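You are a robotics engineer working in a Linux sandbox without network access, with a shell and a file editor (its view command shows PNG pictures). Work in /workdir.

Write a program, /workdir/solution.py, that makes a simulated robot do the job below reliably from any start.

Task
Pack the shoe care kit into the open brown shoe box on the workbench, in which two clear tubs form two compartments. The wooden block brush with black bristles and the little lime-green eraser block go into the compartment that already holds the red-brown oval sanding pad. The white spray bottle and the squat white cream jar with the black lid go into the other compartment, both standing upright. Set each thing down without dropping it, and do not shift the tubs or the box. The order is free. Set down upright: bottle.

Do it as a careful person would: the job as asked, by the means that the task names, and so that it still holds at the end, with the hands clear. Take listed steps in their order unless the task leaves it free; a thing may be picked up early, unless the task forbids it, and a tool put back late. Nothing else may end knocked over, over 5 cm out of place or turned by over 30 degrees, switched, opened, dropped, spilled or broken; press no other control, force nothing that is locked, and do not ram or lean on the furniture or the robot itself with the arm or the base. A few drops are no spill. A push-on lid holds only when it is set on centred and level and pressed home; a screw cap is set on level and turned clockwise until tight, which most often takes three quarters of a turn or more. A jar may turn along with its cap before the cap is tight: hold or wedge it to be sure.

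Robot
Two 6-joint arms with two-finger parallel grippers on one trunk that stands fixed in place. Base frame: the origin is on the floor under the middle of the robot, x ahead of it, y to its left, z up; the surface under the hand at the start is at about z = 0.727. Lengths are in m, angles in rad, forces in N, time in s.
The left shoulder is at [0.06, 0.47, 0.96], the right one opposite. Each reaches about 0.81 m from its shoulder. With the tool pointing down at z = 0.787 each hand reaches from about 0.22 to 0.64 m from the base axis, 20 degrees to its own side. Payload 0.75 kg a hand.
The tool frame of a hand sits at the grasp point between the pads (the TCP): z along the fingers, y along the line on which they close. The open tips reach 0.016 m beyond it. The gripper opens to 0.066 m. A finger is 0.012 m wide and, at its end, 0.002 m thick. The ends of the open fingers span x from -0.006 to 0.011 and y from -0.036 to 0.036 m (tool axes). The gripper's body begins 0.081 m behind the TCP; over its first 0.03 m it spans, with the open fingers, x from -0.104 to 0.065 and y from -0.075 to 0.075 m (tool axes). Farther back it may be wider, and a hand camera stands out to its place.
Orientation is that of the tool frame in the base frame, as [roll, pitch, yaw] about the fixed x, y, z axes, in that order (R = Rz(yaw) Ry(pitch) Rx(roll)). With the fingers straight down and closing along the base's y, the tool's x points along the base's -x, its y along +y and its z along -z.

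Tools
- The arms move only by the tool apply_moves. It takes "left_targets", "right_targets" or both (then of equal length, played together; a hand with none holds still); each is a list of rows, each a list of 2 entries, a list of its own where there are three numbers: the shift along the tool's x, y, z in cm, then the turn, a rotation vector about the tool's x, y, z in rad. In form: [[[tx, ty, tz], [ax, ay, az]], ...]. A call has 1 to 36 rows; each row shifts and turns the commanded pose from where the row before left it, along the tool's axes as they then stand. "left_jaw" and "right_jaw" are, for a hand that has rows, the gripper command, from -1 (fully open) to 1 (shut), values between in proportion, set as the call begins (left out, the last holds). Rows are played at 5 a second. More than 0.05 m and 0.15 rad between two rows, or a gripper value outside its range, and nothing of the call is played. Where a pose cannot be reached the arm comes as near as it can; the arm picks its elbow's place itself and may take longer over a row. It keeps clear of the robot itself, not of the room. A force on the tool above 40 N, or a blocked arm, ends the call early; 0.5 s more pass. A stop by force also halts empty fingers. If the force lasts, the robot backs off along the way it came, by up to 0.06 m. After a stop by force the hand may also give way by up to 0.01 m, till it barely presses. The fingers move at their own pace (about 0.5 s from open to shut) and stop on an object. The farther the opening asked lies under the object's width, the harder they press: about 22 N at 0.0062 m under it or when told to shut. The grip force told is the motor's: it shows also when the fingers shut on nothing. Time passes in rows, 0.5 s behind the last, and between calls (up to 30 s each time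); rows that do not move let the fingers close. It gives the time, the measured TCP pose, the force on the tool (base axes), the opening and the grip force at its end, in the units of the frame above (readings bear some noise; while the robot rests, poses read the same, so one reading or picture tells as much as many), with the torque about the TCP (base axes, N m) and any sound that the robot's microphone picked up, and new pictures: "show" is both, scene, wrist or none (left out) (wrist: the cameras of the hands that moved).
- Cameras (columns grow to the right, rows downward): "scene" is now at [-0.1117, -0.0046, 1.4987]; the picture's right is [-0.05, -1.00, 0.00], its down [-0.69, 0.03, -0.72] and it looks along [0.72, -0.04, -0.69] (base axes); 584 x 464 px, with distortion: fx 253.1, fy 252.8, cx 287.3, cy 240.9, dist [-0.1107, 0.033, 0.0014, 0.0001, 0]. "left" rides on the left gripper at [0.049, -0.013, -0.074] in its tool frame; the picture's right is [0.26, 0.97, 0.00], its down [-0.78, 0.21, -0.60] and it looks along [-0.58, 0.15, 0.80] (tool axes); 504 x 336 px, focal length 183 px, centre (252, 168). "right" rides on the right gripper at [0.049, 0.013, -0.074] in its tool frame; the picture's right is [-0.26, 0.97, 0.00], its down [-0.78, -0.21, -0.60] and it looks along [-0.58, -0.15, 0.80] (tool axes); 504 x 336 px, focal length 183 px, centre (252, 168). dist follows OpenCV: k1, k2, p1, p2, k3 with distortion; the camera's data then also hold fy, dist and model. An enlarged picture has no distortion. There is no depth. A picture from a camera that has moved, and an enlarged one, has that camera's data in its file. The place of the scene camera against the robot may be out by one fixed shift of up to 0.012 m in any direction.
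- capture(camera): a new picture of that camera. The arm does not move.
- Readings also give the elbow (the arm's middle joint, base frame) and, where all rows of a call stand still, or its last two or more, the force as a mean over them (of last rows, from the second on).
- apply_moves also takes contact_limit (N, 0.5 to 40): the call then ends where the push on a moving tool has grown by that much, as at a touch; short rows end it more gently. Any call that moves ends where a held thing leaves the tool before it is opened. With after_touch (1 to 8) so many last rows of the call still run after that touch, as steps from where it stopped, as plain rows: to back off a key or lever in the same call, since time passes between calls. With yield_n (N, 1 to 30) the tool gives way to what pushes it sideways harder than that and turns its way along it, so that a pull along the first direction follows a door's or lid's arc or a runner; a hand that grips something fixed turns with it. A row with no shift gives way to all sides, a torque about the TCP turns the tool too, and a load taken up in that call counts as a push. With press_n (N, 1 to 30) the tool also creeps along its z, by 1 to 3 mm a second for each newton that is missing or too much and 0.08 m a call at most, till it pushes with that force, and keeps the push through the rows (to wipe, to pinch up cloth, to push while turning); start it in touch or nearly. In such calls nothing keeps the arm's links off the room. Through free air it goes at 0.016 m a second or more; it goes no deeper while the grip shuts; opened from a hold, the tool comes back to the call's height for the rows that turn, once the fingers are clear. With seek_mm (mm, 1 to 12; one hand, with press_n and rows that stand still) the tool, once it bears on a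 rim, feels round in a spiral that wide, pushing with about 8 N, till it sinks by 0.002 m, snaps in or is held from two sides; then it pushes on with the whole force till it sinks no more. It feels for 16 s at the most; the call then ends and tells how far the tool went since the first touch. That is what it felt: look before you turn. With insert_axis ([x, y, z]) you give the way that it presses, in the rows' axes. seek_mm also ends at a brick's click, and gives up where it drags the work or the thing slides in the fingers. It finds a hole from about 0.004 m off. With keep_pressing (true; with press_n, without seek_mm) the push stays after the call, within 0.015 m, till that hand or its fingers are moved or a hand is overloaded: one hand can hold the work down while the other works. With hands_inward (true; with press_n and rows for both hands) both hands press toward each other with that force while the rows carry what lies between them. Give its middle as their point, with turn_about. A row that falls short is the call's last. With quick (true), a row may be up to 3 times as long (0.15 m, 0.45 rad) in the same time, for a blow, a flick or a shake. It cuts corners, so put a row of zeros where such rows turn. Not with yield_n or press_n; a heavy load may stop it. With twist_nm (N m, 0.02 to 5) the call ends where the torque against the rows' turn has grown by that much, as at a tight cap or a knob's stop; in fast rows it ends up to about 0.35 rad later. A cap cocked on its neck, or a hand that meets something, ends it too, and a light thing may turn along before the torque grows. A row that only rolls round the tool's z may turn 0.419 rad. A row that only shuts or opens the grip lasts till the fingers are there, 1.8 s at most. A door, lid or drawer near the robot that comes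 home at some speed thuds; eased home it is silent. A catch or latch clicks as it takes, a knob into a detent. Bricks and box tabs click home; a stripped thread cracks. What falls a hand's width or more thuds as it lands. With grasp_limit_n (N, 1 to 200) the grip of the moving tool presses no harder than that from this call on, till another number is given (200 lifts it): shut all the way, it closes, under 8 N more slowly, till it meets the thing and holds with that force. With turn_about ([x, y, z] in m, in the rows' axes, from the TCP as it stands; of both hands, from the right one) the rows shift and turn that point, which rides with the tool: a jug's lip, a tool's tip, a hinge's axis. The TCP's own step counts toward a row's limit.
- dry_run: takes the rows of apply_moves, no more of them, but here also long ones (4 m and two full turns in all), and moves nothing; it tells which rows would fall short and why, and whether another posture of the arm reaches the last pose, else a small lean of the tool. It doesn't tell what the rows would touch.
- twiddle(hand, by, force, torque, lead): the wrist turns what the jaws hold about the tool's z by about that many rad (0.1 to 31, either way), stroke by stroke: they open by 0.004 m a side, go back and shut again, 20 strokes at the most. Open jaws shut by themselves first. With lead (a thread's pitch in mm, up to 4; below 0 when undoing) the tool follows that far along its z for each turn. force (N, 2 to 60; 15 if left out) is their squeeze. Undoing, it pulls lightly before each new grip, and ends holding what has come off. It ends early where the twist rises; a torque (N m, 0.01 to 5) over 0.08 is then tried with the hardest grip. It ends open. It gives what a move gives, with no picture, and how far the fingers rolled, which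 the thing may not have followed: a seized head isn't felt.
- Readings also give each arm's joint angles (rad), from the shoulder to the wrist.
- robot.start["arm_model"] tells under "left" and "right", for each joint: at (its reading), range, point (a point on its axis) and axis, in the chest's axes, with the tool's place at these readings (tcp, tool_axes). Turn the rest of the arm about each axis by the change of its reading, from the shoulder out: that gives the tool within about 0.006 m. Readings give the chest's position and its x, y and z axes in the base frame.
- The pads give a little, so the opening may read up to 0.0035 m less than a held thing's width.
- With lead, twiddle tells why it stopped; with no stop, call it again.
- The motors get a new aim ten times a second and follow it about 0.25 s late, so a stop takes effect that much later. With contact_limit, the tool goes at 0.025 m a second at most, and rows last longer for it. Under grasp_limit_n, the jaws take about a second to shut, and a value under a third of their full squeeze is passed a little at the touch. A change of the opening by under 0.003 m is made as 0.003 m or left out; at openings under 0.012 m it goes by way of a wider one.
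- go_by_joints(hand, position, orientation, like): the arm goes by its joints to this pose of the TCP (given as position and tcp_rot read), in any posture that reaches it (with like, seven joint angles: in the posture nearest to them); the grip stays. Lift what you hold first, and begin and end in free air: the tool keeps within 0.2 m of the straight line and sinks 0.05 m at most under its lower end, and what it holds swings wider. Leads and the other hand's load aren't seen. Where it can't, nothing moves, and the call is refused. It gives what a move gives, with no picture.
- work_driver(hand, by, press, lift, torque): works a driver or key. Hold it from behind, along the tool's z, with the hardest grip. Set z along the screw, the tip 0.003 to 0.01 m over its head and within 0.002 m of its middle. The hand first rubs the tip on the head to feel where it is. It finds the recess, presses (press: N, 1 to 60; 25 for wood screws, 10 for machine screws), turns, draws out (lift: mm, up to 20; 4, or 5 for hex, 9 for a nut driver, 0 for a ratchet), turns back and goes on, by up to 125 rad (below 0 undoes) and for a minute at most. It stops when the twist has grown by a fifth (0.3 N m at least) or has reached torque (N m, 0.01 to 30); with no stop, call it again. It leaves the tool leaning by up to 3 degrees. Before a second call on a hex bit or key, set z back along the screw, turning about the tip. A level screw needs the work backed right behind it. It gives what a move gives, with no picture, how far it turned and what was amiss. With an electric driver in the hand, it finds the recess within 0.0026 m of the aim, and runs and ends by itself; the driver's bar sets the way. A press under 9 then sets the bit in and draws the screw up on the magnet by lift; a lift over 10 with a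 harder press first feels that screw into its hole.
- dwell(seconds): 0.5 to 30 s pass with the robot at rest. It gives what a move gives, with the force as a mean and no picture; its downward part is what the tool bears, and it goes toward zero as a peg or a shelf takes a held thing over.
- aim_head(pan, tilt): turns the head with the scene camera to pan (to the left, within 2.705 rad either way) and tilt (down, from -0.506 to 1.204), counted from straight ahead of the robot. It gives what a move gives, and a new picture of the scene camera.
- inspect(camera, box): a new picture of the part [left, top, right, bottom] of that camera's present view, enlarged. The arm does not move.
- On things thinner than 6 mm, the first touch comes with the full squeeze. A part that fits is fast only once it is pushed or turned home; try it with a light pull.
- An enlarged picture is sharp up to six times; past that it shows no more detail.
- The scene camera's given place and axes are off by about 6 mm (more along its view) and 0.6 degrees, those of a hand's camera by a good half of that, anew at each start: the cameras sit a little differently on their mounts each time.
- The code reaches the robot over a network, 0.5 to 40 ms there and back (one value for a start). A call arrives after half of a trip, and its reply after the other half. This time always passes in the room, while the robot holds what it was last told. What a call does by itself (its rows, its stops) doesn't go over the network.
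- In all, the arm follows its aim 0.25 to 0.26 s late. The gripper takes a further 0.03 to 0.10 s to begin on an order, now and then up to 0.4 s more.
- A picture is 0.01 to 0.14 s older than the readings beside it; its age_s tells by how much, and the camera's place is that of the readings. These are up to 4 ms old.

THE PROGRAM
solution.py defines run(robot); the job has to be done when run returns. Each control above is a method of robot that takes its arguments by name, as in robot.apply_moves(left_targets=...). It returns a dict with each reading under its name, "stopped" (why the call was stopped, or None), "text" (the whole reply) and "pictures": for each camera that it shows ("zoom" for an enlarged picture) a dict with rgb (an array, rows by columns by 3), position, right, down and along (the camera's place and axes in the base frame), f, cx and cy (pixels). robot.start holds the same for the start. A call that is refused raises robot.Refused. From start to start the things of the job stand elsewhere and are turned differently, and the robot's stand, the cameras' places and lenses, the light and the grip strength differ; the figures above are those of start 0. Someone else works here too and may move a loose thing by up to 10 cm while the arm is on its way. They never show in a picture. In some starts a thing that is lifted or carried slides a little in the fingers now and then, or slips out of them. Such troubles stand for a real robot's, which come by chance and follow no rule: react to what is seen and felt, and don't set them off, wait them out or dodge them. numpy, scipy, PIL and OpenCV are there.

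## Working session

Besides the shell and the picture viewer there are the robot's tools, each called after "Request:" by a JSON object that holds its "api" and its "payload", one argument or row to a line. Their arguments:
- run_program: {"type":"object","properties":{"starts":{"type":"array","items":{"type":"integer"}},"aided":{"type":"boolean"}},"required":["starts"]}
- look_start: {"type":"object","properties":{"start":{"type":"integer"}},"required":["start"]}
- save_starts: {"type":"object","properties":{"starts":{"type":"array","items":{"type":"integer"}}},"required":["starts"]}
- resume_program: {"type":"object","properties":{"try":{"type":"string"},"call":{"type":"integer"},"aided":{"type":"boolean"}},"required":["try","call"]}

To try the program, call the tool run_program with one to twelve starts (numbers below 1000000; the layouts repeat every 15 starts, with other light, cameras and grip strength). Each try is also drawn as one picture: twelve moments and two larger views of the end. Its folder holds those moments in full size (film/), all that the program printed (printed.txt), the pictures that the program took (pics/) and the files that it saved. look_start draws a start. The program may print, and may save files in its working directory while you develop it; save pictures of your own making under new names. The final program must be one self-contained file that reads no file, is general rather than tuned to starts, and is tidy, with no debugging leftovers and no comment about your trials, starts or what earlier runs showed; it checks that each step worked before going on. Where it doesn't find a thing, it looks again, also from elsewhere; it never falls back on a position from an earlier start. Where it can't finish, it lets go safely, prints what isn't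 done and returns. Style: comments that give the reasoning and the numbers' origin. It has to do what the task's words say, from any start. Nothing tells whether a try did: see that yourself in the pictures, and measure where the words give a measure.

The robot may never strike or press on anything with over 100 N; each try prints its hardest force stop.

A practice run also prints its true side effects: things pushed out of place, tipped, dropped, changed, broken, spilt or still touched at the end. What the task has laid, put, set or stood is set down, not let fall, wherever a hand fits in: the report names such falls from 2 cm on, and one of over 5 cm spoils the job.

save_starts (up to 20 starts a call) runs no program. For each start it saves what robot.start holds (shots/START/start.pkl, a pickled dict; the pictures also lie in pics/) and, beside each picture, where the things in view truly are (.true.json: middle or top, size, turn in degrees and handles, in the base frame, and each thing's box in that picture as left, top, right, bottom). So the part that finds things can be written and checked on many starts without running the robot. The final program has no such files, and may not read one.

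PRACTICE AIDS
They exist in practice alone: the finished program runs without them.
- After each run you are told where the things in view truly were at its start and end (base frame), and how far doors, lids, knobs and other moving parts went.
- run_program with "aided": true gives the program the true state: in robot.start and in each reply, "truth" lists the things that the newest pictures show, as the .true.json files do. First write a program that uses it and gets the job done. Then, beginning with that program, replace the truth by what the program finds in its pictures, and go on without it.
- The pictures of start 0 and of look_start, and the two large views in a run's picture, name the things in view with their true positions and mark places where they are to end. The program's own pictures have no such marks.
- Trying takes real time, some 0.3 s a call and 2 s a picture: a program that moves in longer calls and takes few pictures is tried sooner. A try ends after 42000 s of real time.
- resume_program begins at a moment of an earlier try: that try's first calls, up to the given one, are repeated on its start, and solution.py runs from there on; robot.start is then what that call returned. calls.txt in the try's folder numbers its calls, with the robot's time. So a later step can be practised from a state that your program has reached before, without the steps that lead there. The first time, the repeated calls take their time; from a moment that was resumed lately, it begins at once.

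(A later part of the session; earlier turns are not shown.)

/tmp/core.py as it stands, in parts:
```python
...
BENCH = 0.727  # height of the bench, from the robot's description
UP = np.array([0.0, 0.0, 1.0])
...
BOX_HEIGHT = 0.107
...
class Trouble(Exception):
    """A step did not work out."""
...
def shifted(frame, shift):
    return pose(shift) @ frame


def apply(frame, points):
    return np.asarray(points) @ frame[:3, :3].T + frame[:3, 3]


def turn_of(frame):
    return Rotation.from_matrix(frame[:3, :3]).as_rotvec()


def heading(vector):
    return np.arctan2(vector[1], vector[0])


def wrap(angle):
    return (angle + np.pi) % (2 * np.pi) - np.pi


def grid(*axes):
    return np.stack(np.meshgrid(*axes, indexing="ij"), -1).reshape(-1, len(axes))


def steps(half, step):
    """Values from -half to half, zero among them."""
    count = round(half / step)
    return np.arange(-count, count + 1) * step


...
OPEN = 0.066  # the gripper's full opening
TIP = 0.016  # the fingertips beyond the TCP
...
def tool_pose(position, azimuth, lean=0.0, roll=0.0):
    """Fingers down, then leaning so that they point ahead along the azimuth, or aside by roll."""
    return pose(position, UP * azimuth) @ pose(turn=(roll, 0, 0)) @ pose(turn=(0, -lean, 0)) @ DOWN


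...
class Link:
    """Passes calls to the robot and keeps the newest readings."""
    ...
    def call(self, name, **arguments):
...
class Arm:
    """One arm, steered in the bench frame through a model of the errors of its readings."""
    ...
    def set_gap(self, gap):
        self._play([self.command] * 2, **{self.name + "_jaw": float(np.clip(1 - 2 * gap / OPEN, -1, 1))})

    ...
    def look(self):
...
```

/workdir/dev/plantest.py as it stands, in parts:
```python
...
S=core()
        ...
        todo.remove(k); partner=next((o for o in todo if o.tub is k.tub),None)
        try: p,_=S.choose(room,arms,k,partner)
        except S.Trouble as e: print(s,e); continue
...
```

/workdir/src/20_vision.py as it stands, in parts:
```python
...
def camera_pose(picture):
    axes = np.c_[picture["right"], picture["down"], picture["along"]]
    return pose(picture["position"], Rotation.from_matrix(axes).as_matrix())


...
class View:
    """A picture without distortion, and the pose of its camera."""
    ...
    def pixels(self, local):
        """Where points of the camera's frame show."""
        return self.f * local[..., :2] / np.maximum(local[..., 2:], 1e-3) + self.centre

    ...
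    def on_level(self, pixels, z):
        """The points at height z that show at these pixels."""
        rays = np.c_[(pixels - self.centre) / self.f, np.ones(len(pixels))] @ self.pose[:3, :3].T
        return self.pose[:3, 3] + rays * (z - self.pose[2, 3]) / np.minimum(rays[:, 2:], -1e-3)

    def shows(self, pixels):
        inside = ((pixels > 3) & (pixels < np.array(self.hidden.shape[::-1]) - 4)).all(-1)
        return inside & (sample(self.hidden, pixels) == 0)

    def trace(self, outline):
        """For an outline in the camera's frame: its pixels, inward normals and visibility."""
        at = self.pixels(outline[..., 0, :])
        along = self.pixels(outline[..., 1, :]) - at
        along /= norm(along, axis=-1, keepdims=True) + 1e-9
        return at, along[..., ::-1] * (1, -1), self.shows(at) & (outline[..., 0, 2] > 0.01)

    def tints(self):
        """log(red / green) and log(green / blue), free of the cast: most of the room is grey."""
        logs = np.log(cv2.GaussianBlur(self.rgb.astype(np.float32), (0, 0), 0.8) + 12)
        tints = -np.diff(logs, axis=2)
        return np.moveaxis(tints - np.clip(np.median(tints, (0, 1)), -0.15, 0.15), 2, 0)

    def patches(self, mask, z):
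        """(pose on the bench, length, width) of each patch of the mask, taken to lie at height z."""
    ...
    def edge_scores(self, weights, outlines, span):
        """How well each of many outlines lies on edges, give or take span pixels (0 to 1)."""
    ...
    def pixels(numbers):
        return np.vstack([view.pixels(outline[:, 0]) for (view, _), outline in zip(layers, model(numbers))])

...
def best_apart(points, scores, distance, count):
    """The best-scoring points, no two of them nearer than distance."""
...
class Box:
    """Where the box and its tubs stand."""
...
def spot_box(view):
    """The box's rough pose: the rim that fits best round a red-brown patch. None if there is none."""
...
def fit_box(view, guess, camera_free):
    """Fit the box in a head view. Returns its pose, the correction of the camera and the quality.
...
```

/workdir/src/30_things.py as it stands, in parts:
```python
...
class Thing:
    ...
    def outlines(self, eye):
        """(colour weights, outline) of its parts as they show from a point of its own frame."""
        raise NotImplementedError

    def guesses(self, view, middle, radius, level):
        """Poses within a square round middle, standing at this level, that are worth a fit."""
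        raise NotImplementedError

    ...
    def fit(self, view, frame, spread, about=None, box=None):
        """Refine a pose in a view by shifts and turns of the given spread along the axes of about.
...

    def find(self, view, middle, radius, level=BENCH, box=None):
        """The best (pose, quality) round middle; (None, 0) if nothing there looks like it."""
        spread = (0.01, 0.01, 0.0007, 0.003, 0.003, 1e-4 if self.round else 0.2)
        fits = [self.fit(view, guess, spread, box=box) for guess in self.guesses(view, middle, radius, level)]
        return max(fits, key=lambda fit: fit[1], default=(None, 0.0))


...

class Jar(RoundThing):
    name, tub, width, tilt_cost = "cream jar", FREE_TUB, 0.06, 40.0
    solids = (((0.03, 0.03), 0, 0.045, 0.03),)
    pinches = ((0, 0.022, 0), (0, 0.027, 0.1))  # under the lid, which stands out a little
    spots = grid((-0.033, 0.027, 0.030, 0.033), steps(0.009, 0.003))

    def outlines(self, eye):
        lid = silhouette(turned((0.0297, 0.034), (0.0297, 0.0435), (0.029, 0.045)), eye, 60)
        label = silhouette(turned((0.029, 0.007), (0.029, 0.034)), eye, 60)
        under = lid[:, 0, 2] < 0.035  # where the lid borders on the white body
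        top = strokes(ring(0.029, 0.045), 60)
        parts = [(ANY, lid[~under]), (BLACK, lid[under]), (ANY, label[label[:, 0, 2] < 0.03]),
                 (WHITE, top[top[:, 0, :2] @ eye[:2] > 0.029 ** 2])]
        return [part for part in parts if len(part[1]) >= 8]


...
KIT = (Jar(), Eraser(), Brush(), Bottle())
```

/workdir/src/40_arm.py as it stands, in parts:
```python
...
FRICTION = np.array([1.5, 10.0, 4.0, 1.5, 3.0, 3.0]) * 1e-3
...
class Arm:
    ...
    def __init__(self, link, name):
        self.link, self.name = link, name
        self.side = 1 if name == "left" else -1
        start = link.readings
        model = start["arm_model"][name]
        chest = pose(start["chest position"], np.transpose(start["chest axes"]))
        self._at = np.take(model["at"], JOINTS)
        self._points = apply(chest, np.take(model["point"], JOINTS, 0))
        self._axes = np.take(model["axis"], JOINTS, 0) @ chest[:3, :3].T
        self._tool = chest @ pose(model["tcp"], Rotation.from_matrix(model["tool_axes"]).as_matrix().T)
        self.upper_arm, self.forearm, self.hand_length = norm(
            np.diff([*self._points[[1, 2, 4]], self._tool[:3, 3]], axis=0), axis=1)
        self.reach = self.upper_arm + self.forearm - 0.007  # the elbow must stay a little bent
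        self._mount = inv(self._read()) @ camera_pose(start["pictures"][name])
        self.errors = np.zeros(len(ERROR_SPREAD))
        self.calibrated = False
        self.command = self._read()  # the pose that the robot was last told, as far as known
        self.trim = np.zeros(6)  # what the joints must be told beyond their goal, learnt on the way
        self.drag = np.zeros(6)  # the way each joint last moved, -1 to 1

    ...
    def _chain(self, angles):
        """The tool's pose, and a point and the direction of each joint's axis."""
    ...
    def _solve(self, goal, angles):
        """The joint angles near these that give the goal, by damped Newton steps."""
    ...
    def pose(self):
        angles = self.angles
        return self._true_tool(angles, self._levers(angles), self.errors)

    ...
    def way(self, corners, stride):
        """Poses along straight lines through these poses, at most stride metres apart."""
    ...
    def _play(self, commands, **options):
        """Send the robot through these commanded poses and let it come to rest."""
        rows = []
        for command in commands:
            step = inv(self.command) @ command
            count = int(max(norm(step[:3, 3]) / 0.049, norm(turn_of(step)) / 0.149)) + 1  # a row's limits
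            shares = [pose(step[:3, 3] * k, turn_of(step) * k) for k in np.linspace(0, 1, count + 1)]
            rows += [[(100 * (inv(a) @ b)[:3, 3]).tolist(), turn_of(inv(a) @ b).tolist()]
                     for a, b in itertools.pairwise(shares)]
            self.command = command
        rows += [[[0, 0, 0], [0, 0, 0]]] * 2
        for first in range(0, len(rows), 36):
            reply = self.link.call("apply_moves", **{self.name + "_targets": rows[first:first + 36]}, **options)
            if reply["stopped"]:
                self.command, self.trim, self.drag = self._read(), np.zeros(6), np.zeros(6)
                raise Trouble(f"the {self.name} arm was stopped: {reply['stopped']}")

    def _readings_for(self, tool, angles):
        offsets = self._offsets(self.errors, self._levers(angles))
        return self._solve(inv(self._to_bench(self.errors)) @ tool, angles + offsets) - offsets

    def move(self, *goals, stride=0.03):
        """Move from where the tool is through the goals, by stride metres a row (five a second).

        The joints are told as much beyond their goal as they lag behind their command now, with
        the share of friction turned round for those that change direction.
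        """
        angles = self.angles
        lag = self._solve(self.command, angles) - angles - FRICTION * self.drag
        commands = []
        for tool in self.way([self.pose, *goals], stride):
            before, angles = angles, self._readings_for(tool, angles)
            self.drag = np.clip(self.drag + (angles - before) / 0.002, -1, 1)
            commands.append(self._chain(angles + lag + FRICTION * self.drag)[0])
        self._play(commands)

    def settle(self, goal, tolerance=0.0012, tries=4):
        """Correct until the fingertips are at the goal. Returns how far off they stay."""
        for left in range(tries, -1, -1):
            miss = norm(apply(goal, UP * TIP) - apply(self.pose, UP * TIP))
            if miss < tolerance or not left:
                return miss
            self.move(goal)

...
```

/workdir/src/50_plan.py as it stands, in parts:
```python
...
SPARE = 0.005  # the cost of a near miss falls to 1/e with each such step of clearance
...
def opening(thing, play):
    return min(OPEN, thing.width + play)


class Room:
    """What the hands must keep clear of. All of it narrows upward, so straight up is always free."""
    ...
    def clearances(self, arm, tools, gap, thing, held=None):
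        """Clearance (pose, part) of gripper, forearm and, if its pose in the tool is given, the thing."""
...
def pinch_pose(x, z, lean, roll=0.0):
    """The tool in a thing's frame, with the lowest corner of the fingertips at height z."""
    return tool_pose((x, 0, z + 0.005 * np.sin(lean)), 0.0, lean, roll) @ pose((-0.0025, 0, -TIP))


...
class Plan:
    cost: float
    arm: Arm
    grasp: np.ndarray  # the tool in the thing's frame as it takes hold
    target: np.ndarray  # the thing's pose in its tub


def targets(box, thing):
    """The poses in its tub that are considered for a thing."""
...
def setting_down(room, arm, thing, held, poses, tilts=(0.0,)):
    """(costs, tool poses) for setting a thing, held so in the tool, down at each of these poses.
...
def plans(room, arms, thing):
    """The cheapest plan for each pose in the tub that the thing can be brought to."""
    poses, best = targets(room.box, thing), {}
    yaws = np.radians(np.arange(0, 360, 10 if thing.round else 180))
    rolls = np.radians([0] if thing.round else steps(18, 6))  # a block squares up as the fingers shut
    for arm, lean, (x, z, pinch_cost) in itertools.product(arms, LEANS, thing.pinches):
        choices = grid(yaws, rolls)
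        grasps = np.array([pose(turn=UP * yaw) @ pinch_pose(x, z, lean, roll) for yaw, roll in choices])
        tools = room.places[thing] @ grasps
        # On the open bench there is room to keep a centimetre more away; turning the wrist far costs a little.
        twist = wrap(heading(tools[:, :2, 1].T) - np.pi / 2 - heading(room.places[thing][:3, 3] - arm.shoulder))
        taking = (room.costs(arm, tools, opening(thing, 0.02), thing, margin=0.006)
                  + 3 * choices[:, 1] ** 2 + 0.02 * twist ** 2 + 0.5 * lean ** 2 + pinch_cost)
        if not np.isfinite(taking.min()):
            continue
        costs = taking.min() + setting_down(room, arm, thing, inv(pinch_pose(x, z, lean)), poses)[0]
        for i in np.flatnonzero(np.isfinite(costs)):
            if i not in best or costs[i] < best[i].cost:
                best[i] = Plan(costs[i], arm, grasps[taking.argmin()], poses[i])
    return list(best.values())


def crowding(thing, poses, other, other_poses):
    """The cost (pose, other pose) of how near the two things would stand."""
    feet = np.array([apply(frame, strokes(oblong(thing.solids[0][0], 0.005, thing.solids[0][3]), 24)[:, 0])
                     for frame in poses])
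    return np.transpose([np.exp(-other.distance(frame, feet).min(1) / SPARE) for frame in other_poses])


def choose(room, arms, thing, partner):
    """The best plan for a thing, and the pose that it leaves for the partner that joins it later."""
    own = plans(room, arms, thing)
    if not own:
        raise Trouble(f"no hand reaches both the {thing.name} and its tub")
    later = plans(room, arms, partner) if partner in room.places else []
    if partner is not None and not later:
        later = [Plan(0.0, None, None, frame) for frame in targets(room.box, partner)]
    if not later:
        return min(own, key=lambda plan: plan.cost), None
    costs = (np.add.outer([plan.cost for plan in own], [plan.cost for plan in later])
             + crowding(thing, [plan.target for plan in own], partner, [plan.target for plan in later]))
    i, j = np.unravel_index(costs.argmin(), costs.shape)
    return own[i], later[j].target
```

View /tmp/o2.png

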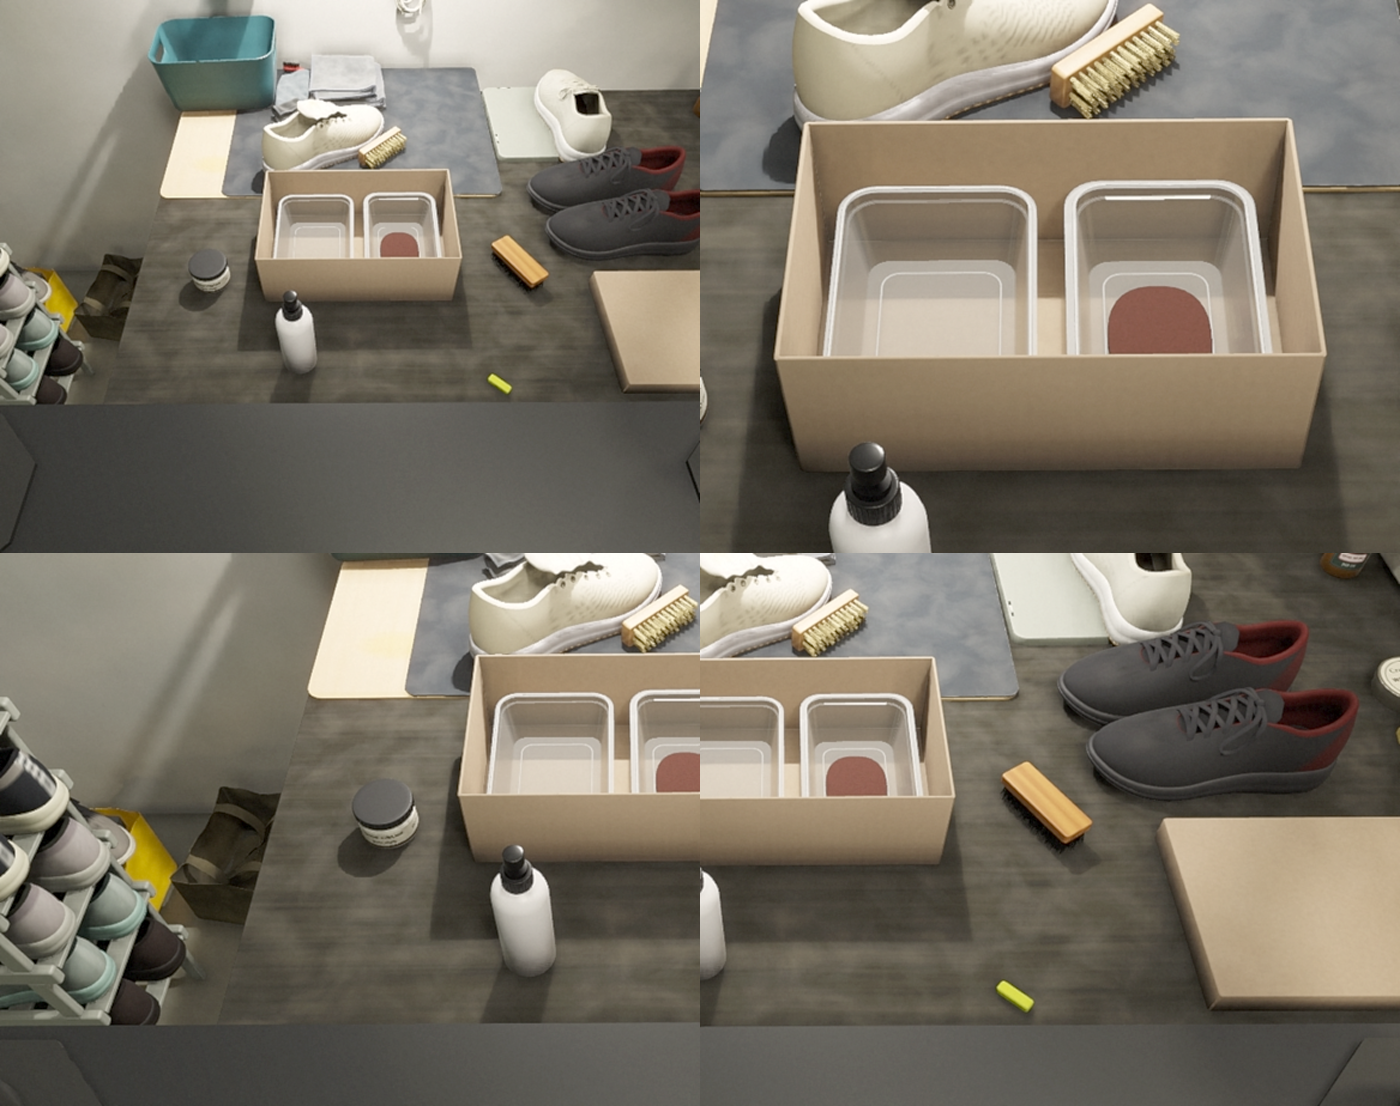

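```bash
cd /workdir && python - <<'EOF'
import re
s=open('src/30_things.py').read()
old=s[s.index("    def find(self, view, middle"):s.index("class Jar(RoundThing)")]
new='''    def best_fit(self, view, guesses, box=None):
        """The best (pose, quality) from these guesses for a thing that stands on something level."""
        spread = (0.01, 0.01, 0.001, 0.003, 0.003, 1e-4 if self.round else 0.2)
        fits = [self.fit(view, guess, spread, box=box) for guess in guesses]
        return max(fits, key=lambda fit: fit[1], default=(None, 0.0))

    def _scores(self, view, frame, shifts):
        """How well the outlines lie on edges for each of these shifts of a pose, 3 mm apart."""
        to_camera = inv(view.pose)
        span = np.clip(0.003 * view.f / norm(apply(to_camera @ frame, UP * self.height * 0.7)), 1.5, 6)
        return np.mean([view.edge_scores(weights, apply(to_camera, apply(frame, outline[::2]) + shifts[:, None, None]), span)
                        for weights, outline in self.outlines(apply(inv(frame), view.pose[:3, 3]))], 0)


class RoundThing(Thing):
    """Black and white, and grey under glare: told by its edges alone."""

    round = True

    def guesses(self, view, middle, radius):
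        tile = 0.051  # within a tile the outlines hardly change their shape
        shifts = grid(steps(0.024, 0.003), steps(0.024, 0.003), [0])
        centres = [centre for centre in middle + grid(steps(radius, tile), steps(radius, tile), [0])
                   if view.sees(centre + shifts + UP * self.height * 0.7).any()]
        if not centres:
            return []
        scores = np.concatenate([self._scores(view, pose(centre), shifts) for centre in centres])
        return [pose(place) for place in best_apart(np.vstack([c + shifts for c in centres]), scores, 0.007, 6)]


class Block(Thing):
    """Told by its colour. Glare and shadow leave only part of that, so the edges decide."""

    def coloured(self, red, yellow):
        raise NotImplementedError

    def guesses(self, view, middle, radius):
        length, found = 2 * self.solids[0][0][0], []
        shifts = grid(steps(length / 4, 0.003), steps(length / 4, 0.003), [0])
        for patch, long, wide in view.patches(self.coloured(*view.tints()), middle[2] + self.height - 0.004):
            if (abs(patch[:2, 3] - middle[:2]).max() < radius + length / 4
                    and 0.4 * length < long < 1.25 * length + 0.01 and 0.3 * self.width < wide < self.width + 0.03):
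                frames = [pose((*patch[:2, 3], middle[2]), UP * yaw) for yaw in np.radians(np.arange(0, 180, 5))]
                scores = np.array([self._scores(view, frame, shifts) for frame in frames])
                i, j = np.unravel_index(scores.argmax(), scores.shape)
                found.append(shifted(frames[i], shifts[j]))
        return found


'''
s=s.replace(old,new)
s=s.replace('''    def guesses(self, view, middle, radius, level):
        """Poses within a square round middle, standing at this level, that are worth a fit."""''','''    def guesses(self, view, middle, radius):
        """Poses within a level square round middle that are worth a fit."""''')
open('src/30_things.py','w').write(s)

s=open('src/20_vision.py').read()
s=s.replace('''    def trace(self, outline):''','''    def sees(self, points):
        local = apply(inv(self.pose), points)
        return self.shows(self.pixels(local)) & (local[..., 2] > 0.02)

    def trace(self, outline):''')
open('src/20_vision.py','w').write(s)

s=open('src/40_arm.py').read()
s=s.replace('''        self.trim = np.zeros(6)  # what the joints must be told beyond their goal, learnt on the way
''','''        self.lag = np.zeros(6)  # how far weight holds the joints back from their command
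''')
s=s.replace("self.command, self.trim, self.drag =","self.command, self.lag, self.drag =")
old=s[s.index("    def move(self, *goals"):s.index("    def settle(")]
new='''    def move(self, *goals, stride=0.03, touching=False):
        """Move from where the tool is through the goals, by stride metres a row (five a second).

        The joints are told as much beyond their goal as they last lagged behind their command in
        free air, with the share of friction turned round for those that change direction.
        """
        angles = self.angles
        if not touching:
            self.lag = self._solve(self.command, angles) - angles - FRICTION * self.drag
        commands = []
        for tool in self.way([self.pose, *goals], stride):
            before, angles = angles, self._readings_for(tool, angles)
            self.drag = np.clip(self.drag + (angles - before) / 0.002, -1, 1)
            commands.append(self._chain(angles + self.lag + FRICTION * self.drag)[0])
        self._play(commands)

'''
s=s.replace(old,new)
open('src/40_arm.py','w').write(s)
EOF
python - <<'EOF'
import pickle
for s in range(20):
    st=pickle.load(open(f'/workdir/shots/{s}/start.pkl','rb')); print(s,st['left_position'],st['right_position'],st['pictures']['scene']['rgb'].shape,st['pictures']['left']['rgb'].shape,round(st['pictures']['left']['f']))
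EOF
grep -n "truth" -m3 -r runs/005_start0/printed.txt; python -c "
import pickle;o=pickle.load(open('/workdir/runs/005_start0/out.pkl','rb'))
for n,t in o['T'].items(): print({k:v for k,v in t.items() if k not in('box','boxes')})"
```

```text
0 [0.3284, 0.1323, 0.9837] [0.3302, -0.1282, 1.0282] (464, 584, 3) (336, 504, 3) 183
1 [0.2695, 0.1082, 1.0738] [0.3399, -0.1012, 1.0476] (464, 584, 3) (336, 504, 3) 183
2 [0.276, 0.0893, 1.054] [0.3154, -0.1613, 1.0364] (464, 584, 3) (336, 504, 3) 183
3 [0.3143, 0.1638, 1.0715] [0.3239, -0.1432, 1.0522] (464, 584, 3) (336, 504, 3) 183
4 [0.3331, 0.1204, 0.9842] [0.3795, -0.1754, 0.9851] (464, 584, 3) (336, 504, 3) 183
5 [0.3292, 0.1312, 0.985] [0.3146, -0.1635, 1.0837] (464, 584, 3) (336, 504, 3) 183
6 [0.32, 0.1533, 1.065] [0.2791, -0.0797, 1.0524] (464, 584, 3) (336, 504, 3) 183
7 [0.3102, 0.1712, 1.0808] [0.3761, -0.1825, 1.0084] (464, 584, 3) (336, 504, 3) 183
8 [0.3668, 0.2012, 1.0133] [0.2837, -0.0617, 1.0447] (464, 584, 3) (336, 504, 3) 183
9 [0.3958, 0.2953, 1.0138] [0.3501, -0.0492, 0.9834] (464, 584, 3) (336, 504, 3) 183
10 [0.3732, 0.1891, 1.0135] [0.2753, -0.0908, 1.0573] (464, 584, 3) (336, 504, 3) 183
11 [0.3131, 0.1667, 1.0575] [0.3324, -0.1224, 1.0155] (464, 584, 3) (336, 504, 3) 183
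12 [0.3766, 0.1807, 1.0088] [0.3214, -0.1493, 1.0171] (464, 584, 3) (336, 504, 3) 183
13 [0.3085, 0.1751, 1.1043] [0.2718, -0.1022, 1.0658] (464, 584, 3) (336, 504, 3) 183
14 [0.2678, 0.1123, 1.0759] [0.3266, -0.137, 1.0378] (464, 584, 3) (336, 504, 3) 183
15 [0.3291, 0.1312, 1.0318] [0.334, -0.1165, 0.9842] (464, 584, 3) (336, 504, 3) 183
16 [0.3021, 0.1856, 1.0986] [0.3419, -0.0934, 1.0429] (464, 584, 3) (336, 504, 3) 183
17 [0.3412, 0.0952, 1.0387] [0.3505, -0.2285, 1.0651] (464, 584, 3) (336, 504, 3) 183
18 [0.3262, 0.1381, 1.0463] [0.2666, -0.1141, 1.0889] (464, 584, 3) (336, 504, 3) 183
19 [0.319, 0.1539, 1.0165] [0.3341, -0.1171, 0.9849] (464, 584, 3) (336, 504, 3) 183
{'name': 'brown shoe cream jar', 'centre': [0.45, 0.24, 0.748], 'size': [0.058, 0.058, 0.042], 'yaw': -90.0, 'tilt': 0, 'foot_top_z': [0.727, 0.769]}
{'name': 'suds box', 'top': [0.5, 0.07, 0.735], 'size': [0.072, 0.104], 'yaw': -90.0}
{'name': 'black bristle brush', 'centre': [0.464, -0.261, 0.744], 'size': [0.099, 0.036, 0.034], 'yaw': 32.0, 'tilt': 0, 'foot_top_z': [0.727, 0.761]}
{'name': 'rinse box', 'top': [0.5, -0.07, 0.735], 'size': [0.064, 0.099], 'yaw': -90.0}
{'name': 'lime eraser block', 'centre': [0.254, -0.202, 0.731], 'size': [0.034, 0.012, 0.009], 'yaw': -131.0, 'tilt': 0, 'foot_top_z': [0.727, 0.736]}
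{'name': 'shoe cleaner bottle', 'centre': [0.297, 0.087, 0.796], 'size': [0.049, 0.049, 0.138], 'yaw': 90.0, 'tilt': 0, 'foot_top_z': [0.727, 0.865]}
{'name': 'shoe cleaner spray button', 'centre': [0.297, 0.087, 0.886], 'handles': [[0.297, 0.087, 0.893]], 'moves': 'slides', 'axis': [0.0, 0.0, -1.0], 'now': -0.0, 'shut_open': [0.0, 0.006]}
{'name': 'shoe cleaner spray top', 'centre': [0.297, 0.087, 0.863], 'size': [0.027, 0.027, 0.022], 'yaw': 90.0, 'tilt': 0, 'foot_top_z': [0.852, 0.874]}
{'name': 'cream jar lid', 'centre': [0.45, 0.24, 0.766], 'size': [0.06, 0.06, 0.011], 'yaw': -90.0, 'tilt': 0, 'foot_top_z': [0.761, 0.772]}
{'name': 'soapy water box', 'centre': [0.5, 0.07, 0.76], 'size': [0.118, 0.17, 0.058], 'yaw': -90.0, 'tilt': 0, 'foot_top_z': [0.731, 0.789]}
{'name': 'brown shoe box', 'centre': [0.5, 0.0, 0.78], 'size': [0.301, 0.191, 0.107], 'yaw': -90.0, 'tilt': 0, 'foot_top_z': [0.727, 0.834]}
{'name': 'rinse water box', 'centre': [0.5, -0.07, 0.762], 'size': [0.108, 0.167, 0.062], 'yaw': -90.0, 'tilt': 0, 'foot_top_z': [0.731, 0.793]}
{'name': 'oval sanding pad', 'centre': [0.5, -0.07, 0.737], 'size': [0.066, 0.086, 0.004], 'yaw': -90.0, 'tilt': 0, 'foot_top_z': [0.735, 0.739]}
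{'name': 'brown shoe box lid', 'centre': [0.34, -0.53, 0.742], 'size': [0.31, 0.2, 0.03], 'yaw': -90.0, 'tilt': 0, 'foot_top_z': [0.727, 0.757]}
{'name': 'black trainer', 'centre': [0.533, -0.45, 0.779], 'size': [0.264, 0.102, 0.104], 'yaw': 90.0, 'tilt': 0, 'foot_top_z': [0.727, 0.831]}
{'name': 'sponge', 'centre': [0.535, -0.705, 0.743], 'corners': [[0.584, -0.683, 0.73], [0.496, -0.668, 0.73], [0.486, -0.727, 0.744], [0.574, -0.742, 0.756]], 'top_z': 0.759}
```

```bash
cd /workdir && cat > src/60_job.py <<'EOF'
# ---------------------------------------------------------------------------------- the job

SURE = 0.5  # share of a thing's outline that must lie on edges; chance fits reach about 0.35
LIKELY = 0.3  # the same, where it is expected to within a few millimetres
TRAVEL = BENCH + 0.2  # empty fingertips at this height pass 3 cm over the bottle
# (azimuth, lean, distance) from which a hand looks at the box, so that all its joints vary.
CALIBRATION_VIEWS = ((75, 35, 0.28), (50, 45, 0.33), (35, 25, 0.28), (0, 30, 0.3), (5, 15, 0.18), (40, 20, 0.18))


class Head:
    """The scene camera. Its enlarged pictures are sharp and free of distortion."""

    def __init__(self, link):
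        self.link = link
        self.picture = link.readings["pictures"]["scene"]
        self.correction = np.eye(4)

    def aim(self, point):
        ray = point - np.asarray(self.picture["position"])
        tilt = np.arctan2(-ray[2], norm(ray[:2]))
        self.picture = self.link.call("aim_head", pan=float(heading(ray)), tilt=float(tilt))["pictures"]["scene"]

    def view(self, point, width):
        """An enlarged view round a point, that many metres wide."""
        whole = self.picture
        local = apply(inv(self.correction @ camera_pose(whole)), point)
        flat = local[:2] / local[2]
        bent = flat * np.polyval([whole["dist"][1], whole["dist"][0], 1], flat @ flat)
        size = np.array(whole["rgb"].shape[1::-1])
        half = size * min(whole["f"] * width / local[2] / size[0], 1) / 2
        middle = np.clip(whole["f"] * bent + (whole["cx"], whole["cy"]), half, size - half)
        box = [int(edge) for edge in (*(middle - half), *(middle + half))]
        picture = self.link.call("inspect", camera="scene", box=box)["pictures"]["zoom"]
        return View(picture, self.correction @ camera_pose(picture))


def with_tips_at(tool, z):
    return shifted(tool, UP * (z - apply(tool, UP * TIP)[2]))


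def apart(thing, a, b):
    """How far the thing's farthest point lies from its place in the other pose, symmetry aside."""
    turn = 0 if thing.round else wrap(2 * (heading(a[:, 0]) - heading(b[:, 0]))) / 2
    return norm(a[:2, 3] - b[:2, 3]) + abs(turn) * thing.solids[0][0][0]


class Job:
    def __init__(self, robot):
        self.link = Link(robot)
        self.head = Head(self.link)
        self.arms = [Arm(self.link, name) for name in ("left", "right")]
        self.room = Room(None, {})
        self.packed = set()

    # --- looking

    def find_box(self):
        """Find the box with the head camera, looking ahead first and then to either side."""
        for y in (0, 0.3, -0.3):
            middle = np.array([0.45, y, BENCH])
            self.head.aim(middle)
            guess = spot_box(self.head.view(middle, 1.1))
            if guess is None:
                continue
            view = self.head.view(apply(guess, UP * 0.06), 0.42)
            frame, correction, quality = fit_box(view, guess, camera_free=self.room.box is None)
            if quality > 0.6:
                self.head.correction, view.pose = correction @ self.head.correction, correction @ view.pose
                self.room.box = Box(frame, view)
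                return
        raise Trouble("the shoe box is not to be seen")

    def box_in_place(self):
        box = self.room.box.pose
        frame, _, quality = fit_box(self.head.view(apply(box, UP * 0.06), 0.42), box, camera_free=False)
        return quality > LIKELY and norm(frame[:2, 3] - box[:2, 3]) < 0.003

    def calibrate(self, arm):
        shots = []
        for back in (0.04, 0.08):  # a second round from elsewhere, if the first does not fit
            for azimuth, lean, distance in CALIBRATION_VIEWS:
                over = tool_pose(self.room.box.pose[:3, 3] + (0, 0.04 * arm.side, 0.075), -arm.side * np.radians(azimuth))
                arm.move(over @ pose((back, 0, 0), (0, -np.radians(lean), 0)) @ pose(-UP * distance))
                shots.append((arm.look(), arm.angles))
            arm.calibrated = arm.calibrate(shots, self.room.box) > SURE
            if arm.calibrated:
                return self.park(arm)
        raise Trouble(f"the {arm.name} hand's pictures of the box do not fit together")

    def seek(self, thing, view, middle, radius):
        """The thing's pose if it clearly shows near middle, else None."""
        frame, quality = thing.best_fit(view, thing.guesses(view, middle, radius), self.room.box)
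        return frame if quality > SURE else None

    def confirm(self, thing, view):
        """The thing's pose if it shows about where it was last seen, else None."""
        known = self.room.places[thing]
        frame, quality = thing.best_fit(view, [known, *thing.guesses(view, known[:3, 3], 0.02)], self.room.box)
        return frame if quality > (LIKELY if apart(thing, frame, known) < 0.008 else SURE) else None

    def seek_by_head(self, thing, wide_views):
        for middle, view in wide_views:
            frame, quality = thing.best_fit(view, thing.guesses(view, middle, 0.25), self.room.box)
            if quality > LIKELY:
                frame = self.seek(thing, self.close_view(thing, frame), frame[:3, 3], 0.02)
                if frame is not None:
                    return frame
        return None

    def close_view(self, thing, frame):
        return self.head.view(apply(frame, UP * thing.height / 2), 0.3)

    def survey(self):
        """With both hands parked, find the box and all that is not packed yet."""
        if not self.box_in_place():
            self.find_box()
        places = self.room.places
        for thing in [thing for thing in places if thing not in self.packed]:
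            places[thing] = self.confirm(thing, self.close_view(thing, places[thing]))
        missing = [thing for thing in KIT if places.get(thing) is None]
        if missing:
            middles = [np.array([0.42, y, BENCH]) for y in (0.25, -0.25)]  # together, all that the hands reach
            wide_views = [(middle, self.head.view(middle + UP * 0.03, 0.66)) for middle in middles]
            places.update({thing: self.seek_by_head(thing, wide_views) for thing in missing})
        self.room.places = {thing: frame for thing, frame in places.items() if frame is not None}
        for arm in self.arms:
            self.seek_by_hand(arm)

    def seek_by_hand(self, arm):
        """Look from other sides for what the head does not see, such as the jar behind the bottle."""
        places = self.room.places
        for x, y, azimuth in ((0.42, 0.36, -60), (0.3, 0.25, 0), (0.3, 0.2, -80)):
            if len(places) == len(KIT):
                break
            arm.move(tool_pose((x, y * arm.side, TRAVEL + 0.03), np.radians(azimuth * arm.side)))
            view = arm.look()
            middle = view.on_level(view.centre[None], BENCH)[0]
            for thing in [thing for thing in KIT if thing not in places]:
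                frame = self.seek(thing, view, (middle + (*view.pose[:2, 3], BENCH)) / 2, 0.2)
                if frame is not None:
                    places[thing] = frame
        self.park(arm)

    # --- moving about

    def park(self, arm):
        """Beside the robot, where the hand hides nothing on the bench."""
        goal = tool_pose((0.22, 0.56 * arm.side, TRAVEL + 0.1), 0.0)
        if norm(arm.pose[:3, 3] - goal[:3, 3]) > 0.05:
            arm.move(with_tips_at(arm.pose, max(arm.pose[2, 3], TRAVEL + 0.02)), goal)

    def travel(self, arm, goal, thing=None, held=None):
        """Go up, across and down to the goal, as high as it takes to pass everything by 25 mm."""
        start = arm.pose
        for z in max(start[2, 3], goal[2, 3]) + np.arange(0, 0.16, 0.015):
            corners = [shifted(end, UP * (z - end[2, 3])) for end in (start, goal)]
            if self.room.clearances(arm, np.array(arm.way(corners, 0.01)), arm.gap, thing, held).min() > 0.025:
                break
        arm.move(*corners, goal, stride=0.03 if held is None else 0.02)

    # --- taking hold

    def approach(self, thing):
        """Plan, and bring the open hand high over the thing. Plan anew if anything has been moved."""
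        room = self.room
        partner = next((other for other in KIT if other.tub is thing.tub and other is not thing
                        and other not in self.packed), None)
        for _ in range(4):
            plan = choose(room, self.arms, thing, partner)
            self.park(self.arms[plan.arm is self.arms[0]])
            self.travel(plan.arm, with_tips_at(room.places[thing] @ plan.grasp @ pose((0.05, 0, 0)), TRAVEL))
            view, moved = plan.arm.look(), False
            for other, known in room.places.items():
                if other not in self.packed and view.sees(known[:3, 3]) and self.confirm(other, view) is None:
                    frame = self.seek(other, view, known[:3, 3], 0.12)
                    if frame is None and other is thing:
                        raise Trouble(f"the {thing.name} is no longer where it was")
                    if frame is not None:
                        room.places[other], moved = frame, True
            if not moved:
                return plan
        raise Trouble(f"the {thing.name} does not keep still")

    def track(self, arm, thing):
        """Take the thing's place from the hand camera, which sees it together with the fingers."""
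        known, frame = self.room.places[thing], self.confirm(thing, arm.look())
        if frame is None or apart(thing, frame, known) > 0.015:
            raise Trouble(f"the {thing.name} is no longer where it was")
        if frame[:3, 0] @ known[:3, 0] < 0:
            frame = frame @ pose(turn=UP * np.pi)
        self.room.places[thing] = pose((*frame[:2, 3], known[2, 3]), UP * heading(frame[:, 0]))
        return self.room.places[thing]

    def take(self, thing, plan):
        """Come down in two steps, looking after each, and grip. Returns the thing's pose in the tool."""
        arm, place = plan.arm, self.room.places[thing]
        top = place[2, 3] + thing.solids[0][2]
        self.travel(arm, with_tips_at(place @ plan.grasp, TRAVEL))
        arm.set_gap(opening(thing, 0.02))
        for height in (0.05, 0.012):
            goal = with_tips_at(place @ plan.grasp, top + height)
            arm.move(goal, stride=0.015)
            arm.settle(goal, 0.002, tries=2)
            place = self.track(arm, thing)
        grasp = place @ plan.grasp
        arm.settle(with_tips_at(grasp, top + 0.008))
        arm.move(grasp, stride=0.008)
        if arm.settle(grasp, tries=2) > 0.005:
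            raise Trouble(f"the fingers do not get down beside the {thing.name}")
        arm.set_gap(0)
        self.check_grip(arm, thing)
        held = inv(arm.pose) @ place
        # Shutting, the fingers have drawn it to their middle and squared it up.
        return shifted(pose(held[:3, 3] * (1, 0, 1)), (0, 0, 0)) @ pose(turn=inv(pinch_pose(0, 0, plan.lean))[:3, :3])

    @staticmethod
    def check_grip(arm, thing):
        if not -0.006 < arm.gap - thing.width < 0.003:  # the pads give by up to 3.5 mm
            raise Trouble(f"the fingers are {arm.gap * 1000:.0f} mm apart, which does not suit the {thing.name}")

    def in_hand(self, arm, thing, held):
        """The thing's pose in the tool as the hand camera shows it: it may slide or tip in the grip."""
        self.check_grip(arm, thing)
        view, tool = arm.look(), arm.pose
        tips = tool @ pose(UP * 0.01)
        fits = [thing.fit(view, tips @ pose((x, 0, z), (0, tilt, 0)) @ inv(tips) @ tool @ held,
                          (0.005, 0.001, 0.005, 0.02, 0.1, 0.02), about=tips)
                for x, z, tilt in grid(steps(0.006, 0.006), steps(0.006, 0.006), steps(0.15, 0.15))]
        frame, quality = max(fits, key=lambda fit: fit[1])
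        return inv(tool) @ frame if quality > LIKELY else held

    # --- setting down

    def lower(self, arm, goal, thing):
        """Go straight down until the tool stays behind its goal: the thing then bears on the floor."""
        for height in (0.06, 0.03, 0.014):
            above = shifted(goal, UP * height)
            arm.move(above, stride=0.012)
            arm.settle(above, 0.0015, tries=2)
        for depth in np.arange(-0.003, 0.02, 0.003):
            aim = shifted(goal, -UP * depth)
            arm.move(aim, stride=0.003, touching=depth > -0.003)
            if depth > 0 and arm.pose[2, 3] - aim[2, 3] > 0.004:
                return
        raise Trouble(f"the {thing.name} meets no floor")

    def let_go(self, arm, thing):
        arm.move(arm.pose, touching=True)
        arm.set_gap(opening(thing, 0.008))
        start = arm.pose
        arm.move(shifted(start, UP * 0.03), stride=0.008, touching=True)
        arm.move(with_tips_at(start, TRAVEL), stride=0.015)
        arm.set_gap(OPEN)

    def pack(self, thing):
        plan = self.approach(thing)
        arm, room = plan.arm, self.room
        held = self.take(thing, plan)
        arm.move(shifted(arm.pose, UP * 0.03), stride=0.008, touching=True)
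        for _ in range(2):
            held = self.in_hand(arm, thing, held)
            goal = final_pose(room, thing, plan, held)
            self.travel(arm, shifted(goal, UP * (BOX_HEIGHT + 0.012)), thing, held)
        if not self.box_in_place():
            raise Trouble("the box has been moved")
        self.lower(arm, goal, thing)
        frame = arm.pose @ held
        room.places[thing] = pose((*frame[:2, 3], BENCH + thing.tub.rest), UP * heading(frame[:, 0]))
        self.let_go(arm, thing)
        self.packed.add(thing)
        self.inspect_tub(arm, thing.tub)
        self.park(arm)

    def inspect_tub(self, arm, tub):
        middle = self.room.box.tubs[tub][:3, 3]
        arm.move(tool_pose((*middle[:2], TRAVEL + 0.03), heading(middle - arm.shoulder), 0.1) @ pose((0.03, 0, 0)))
        view = arm.look()
        for thing in self.packed:
            if thing.tub is tub:
                self.confirm(thing, view)

    def run(self):
        for arm in self.arms:
            self.park(arm)
        self.find_box()
        for arm in self.arms:
            self.calibrate(arm)
        for thing in KIT:
            for _ in range(2):
                try:
                    self.survey()
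                    self.pack(thing)
                    break
                except Trouble as trouble:
                    print(trouble)
                    for arm in self.arms:
                        arm.set_gap(OPEN)
                        self.park(arm)


def run(robot):
    Job(robot).run()
EOF
python - <<'EOF'
s=open('/workdir/src/50_plan.py').read()
s=s.replace('''    grasp: np.ndarray  # the tool in the thing's frame as it takes hold
    target: np.ndarray  # the thing's pose in its tub
''','''    grasp: np.ndarray  # the tool in the thing's frame as it takes hold
    lean: float
    target: np.ndarray  # the thing's pose in its tub
    reserved: tuple = ()  # the thing that joins it later, and the pose that is left for that
''')
s=s.replace("Plan(costs[i], arm, grasps[taking.argmin()], poses[i])","Plan(costs[i], arm, grasps[taking.argmin()], lean, poses[i])")
old=s[s.index("def choose("):]
new='''def choose(room, arms, thing, partner):
    """The best plan for a thing that leaves a good place for the partner that joins it later."""
    own = plans(room, arms, thing)
    if not own:
        raise Trouble(f"no hand reaches both the {thing.name} and its tub")
    if partner is None:
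        return min(own, key=lambda plan: plan.cost)
    later = plans(room, arms, partner) if partner in room.places else []
    later_poses = [plan.target for plan in later] or targets(room.box, partner)
    costs = (np.add.outer([plan.cost for plan in own], [plan.cost for plan in later] or [0.0])
             + crowding(thing, [plan.target for plan in own], partner, later_poses))
    i, j = np.unravel_index(costs.argmin(), costs.shape)
    own[i].reserved = partner, later_poses[j]
    return own[i]


def final_pose(room, thing, plan, held):
    """The tool's pose for setting the thing down, now that it is known how it sits in the grip."""
    # It goes down level; what roll the grip has left it cannot be made good without harm elsewhere.
    poses = targets(room.box, thing)
    costs, tools = setting_down(room, plan.arm, thing, held, poses, steps(0.3, 0.06))
    if plan.reserved:
        costs = costs + crowding(thing, poses, plan.reserved[0], plan.reserved[1:])[:, 0]
    costs = costs + [0.02 * norm(turn_of(inv(plan.target) @ frame)) + 3 * norm(frame[:3, 3] - plan.target[:3, 3])
                     for frame in poses]
    if not np.isfinite(costs.min()):
        raise Trouble(f"the {thing.name} sits so in the grip that the arm does not reach its tub")
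    return tools[costs.argmin()]


'''
s=s.replace(old,new)
s=s.replace("np.exp(-other.distance(frame, feet).min(1) / SPARE) for frame in other_poses","np.exp((0.004 - other.distance(frame, feet).min(1)) / SPARE) for frame in other_poses")
s=s.replace("steps(18, 6))  # a block","steps(12, 6))  # a block")
open('/workdir/src/50_plan.py','w').write(s)
s=open('/workdir/src/20_vision.py').read()
s=s.replace('''        local = apply(inv(self.pose), points)
        return self.shows(self.pixels(local)) & (local[..., 2] > 0.02)''','''        local = apply(inv(self.pose), np.atleast_2d(points))
        return (self.shows(self.pixels(local)) & (local[:, 2] > 0.02)).any()''')
open('/workdir/src/20_vision.py','w').write(s)
s=open('/workdir/src/30_things.py').read()
s=s.replace("UP * self.height * 0.7).any()]","UP * self.height * 0.7)]")
open('/workdir/src/30_things.py','w').write(s)
s=open('/workdir/dev/plantest.py').read()
s=s.replace("p,_=S.choose","p=S.choose")
open('/workdir/dev/plantest.py','w').write(s)
EOF
python dev/plantest.py 0 1 2 3 6 8 9 11 14
```

```text
 0 am jar l c0.37 az -50 lean 10 roll  0 x 0 z23 41 -> [27 -6] -50 [ 7 17 29 12]
 0 eraser r c2.35 az  49 lean 10 roll 12 x 0 z 2 8 -> [-10  27] 90 [ 9  7 23 -1]
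 0 brush  r c0.39 az  32 lean 10 roll  0 x 0 z21 49 -> [0 0] 0 [ 7 13 15 20]
 0 bottle l c0.12 az -60 lean 10 roll -0 x 0 z89 59 -> [-36  12] 30 [26 77 64 12]
 1 am jar l c0.37 az -50 lean 10 roll  0 x 0 z23 41 -> [27 -6] -50 [ 7 17 29 12]
 1 eraser r c1.19 az -33 lean 20 roll  0 x 0 z 3 30 -> [30 22] 60 [ 7  7 11  4]
 1 brush  r c0.40 az  21 lean 10 roll -0 x 0 z21 86 -> [6 0] 0 [ 7 13 20 14]
 1 bottle l c0.14 az -11 lean 10 roll -0 x 0 z89 35 -> [-36  12] 30 [26 77 64 12]
 2 am jar l c0.57 az -90 lean 20 roll  0 x 0 z29 40 -> [30 -6] -50 [ 9 11 17 12]
 2 eraser r c2.01 az 104 lean 20 roll 12 x 0 z 3 8 -> [30 22] 60 [ 7  7 11  4]
 2 brush  r c0.41 az  66 lean 10 roll -0 x 0 z21 70 -> [6 0] 0 [ 7 13 20 14]
 2 bottle l c0.12 az -52 lean 10 roll  0 x 0 z89 76 -> [-36  12] -20 [24 77 63 12]
 3 am jar l c0.30 az -40 lean 15 roll -0 x 0 z23 39 -> [27  6] 50 [ 9 22 37 12]
 3 eraser l c1.20 az -16 lean 35 roll -0 x 0 z 4 48 -> [ 40 -22] -30 [ 3 12 10  8]
 3 brush  r c0.90 az  53 lean 20 roll -0 x20 z22 79 -> [0 0] 18 [ 7  8 17 11]
 3 bottle l c0.13 az -20 lean 10 roll -0 x 0 z89 36 -> [-36 -12] -10 [37 78 63 11]
 6 am jar l c0.30 az -40 lean 15 roll -0 x 0 z23 39 -> [27  6] 50 [ 9 22 37 12]
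 6 eraser l c1.07 az   2 lean 30 roll -6 x 0 z 3 23 -> [ 40 -22] -40 [ 5 20 11  6]
 6 brush  r c0.50 az  86 lean 10 roll -0 x10 z21 56 -> [6 0] 6 [ 7 13 29 12]
 6 bottle l c0.13 az -17 lean 10 roll -0 x 0 z89 35 -> [-36 -12] -10 [37 78 63 11]
 8 am jar l c0.50 az-130 lean 15 roll -0 x 0 z28 33 -> [30 -3] -40 [10 14 31 12]
 8 eraser r c1.16 az  -6 lean 20 roll -0 x 0 z 3 38 -> [30 22] 60 [ 7  7 11  4]
 8 brush  r c0.48 az 134 lean 10 roll  0 x 0 z21 31 -> [6 0] 0 [ 7 13 20 14]
 8 bottle l c0.11 az -36 lean 10 roll -0 x 0 z89 83 -> [-36  -4] 0 [40 77 63 12]
 9 am jar l c0.30 az -40 lean 15 roll -0 x 0 z23 39 -> [27  6] 50 [ 9 22 37 12]
 9 eraser l c1.03 az-179 lean 30 roll -0 x 0 z 3 40 -> [ 40 -22] -40 [ 5 20 11  6]
 9 brush  r c2.74 az 139 lean 35 roll -0 x20 z23 63 -> [6 5] 18 [ 3 -1  6  6]
 9 bottle l c0.12 az -33 lean 10 roll -0 x 0 z89 40 -> [-36 -12] -10 [37 78 63 11]
11 am jar l c0.62 az -40 lean 20 roll -0 x 0 z29 43 -> [27 -3] -30 [ 6 11 29 15]
11 eraser r c2.24 az  31 lean 40 roll  6 x 0 z 4 22 -> [ 40 -22] -20 [ 1  2 10  9]
11 brush  r c0.90 az  42 lean 20 roll -0 x20 z22 56 -> [0 0] 18 [ 7  8 17 11]
11 bottle l c0.15 az -63 lean 10 roll -0 x 0 z89 58 -> [-36  12] -30 [25 77 63 10]
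14 am jar l c0.51 az-130 lean 15 roll -0 x 0 z28 28 -> [30 -3] -40 [10 14 31 12]
14 eraser r c1.20 az -44 lean 20 roll -0 x 0 z 3 26 -> [30 22] 60 [ 7  7 11  4]
14 brush  r c0.56 az  17 lean 10 roll 12 x 0 z21 27 -> [6 0] 0 [ 7 13 20 14]
14 bottle l c0.11 az -36 lean 10 roll -0 x 0 z89 73 -> [-36  -4] 0 [40 77 63 12]
3.771374464035034
```

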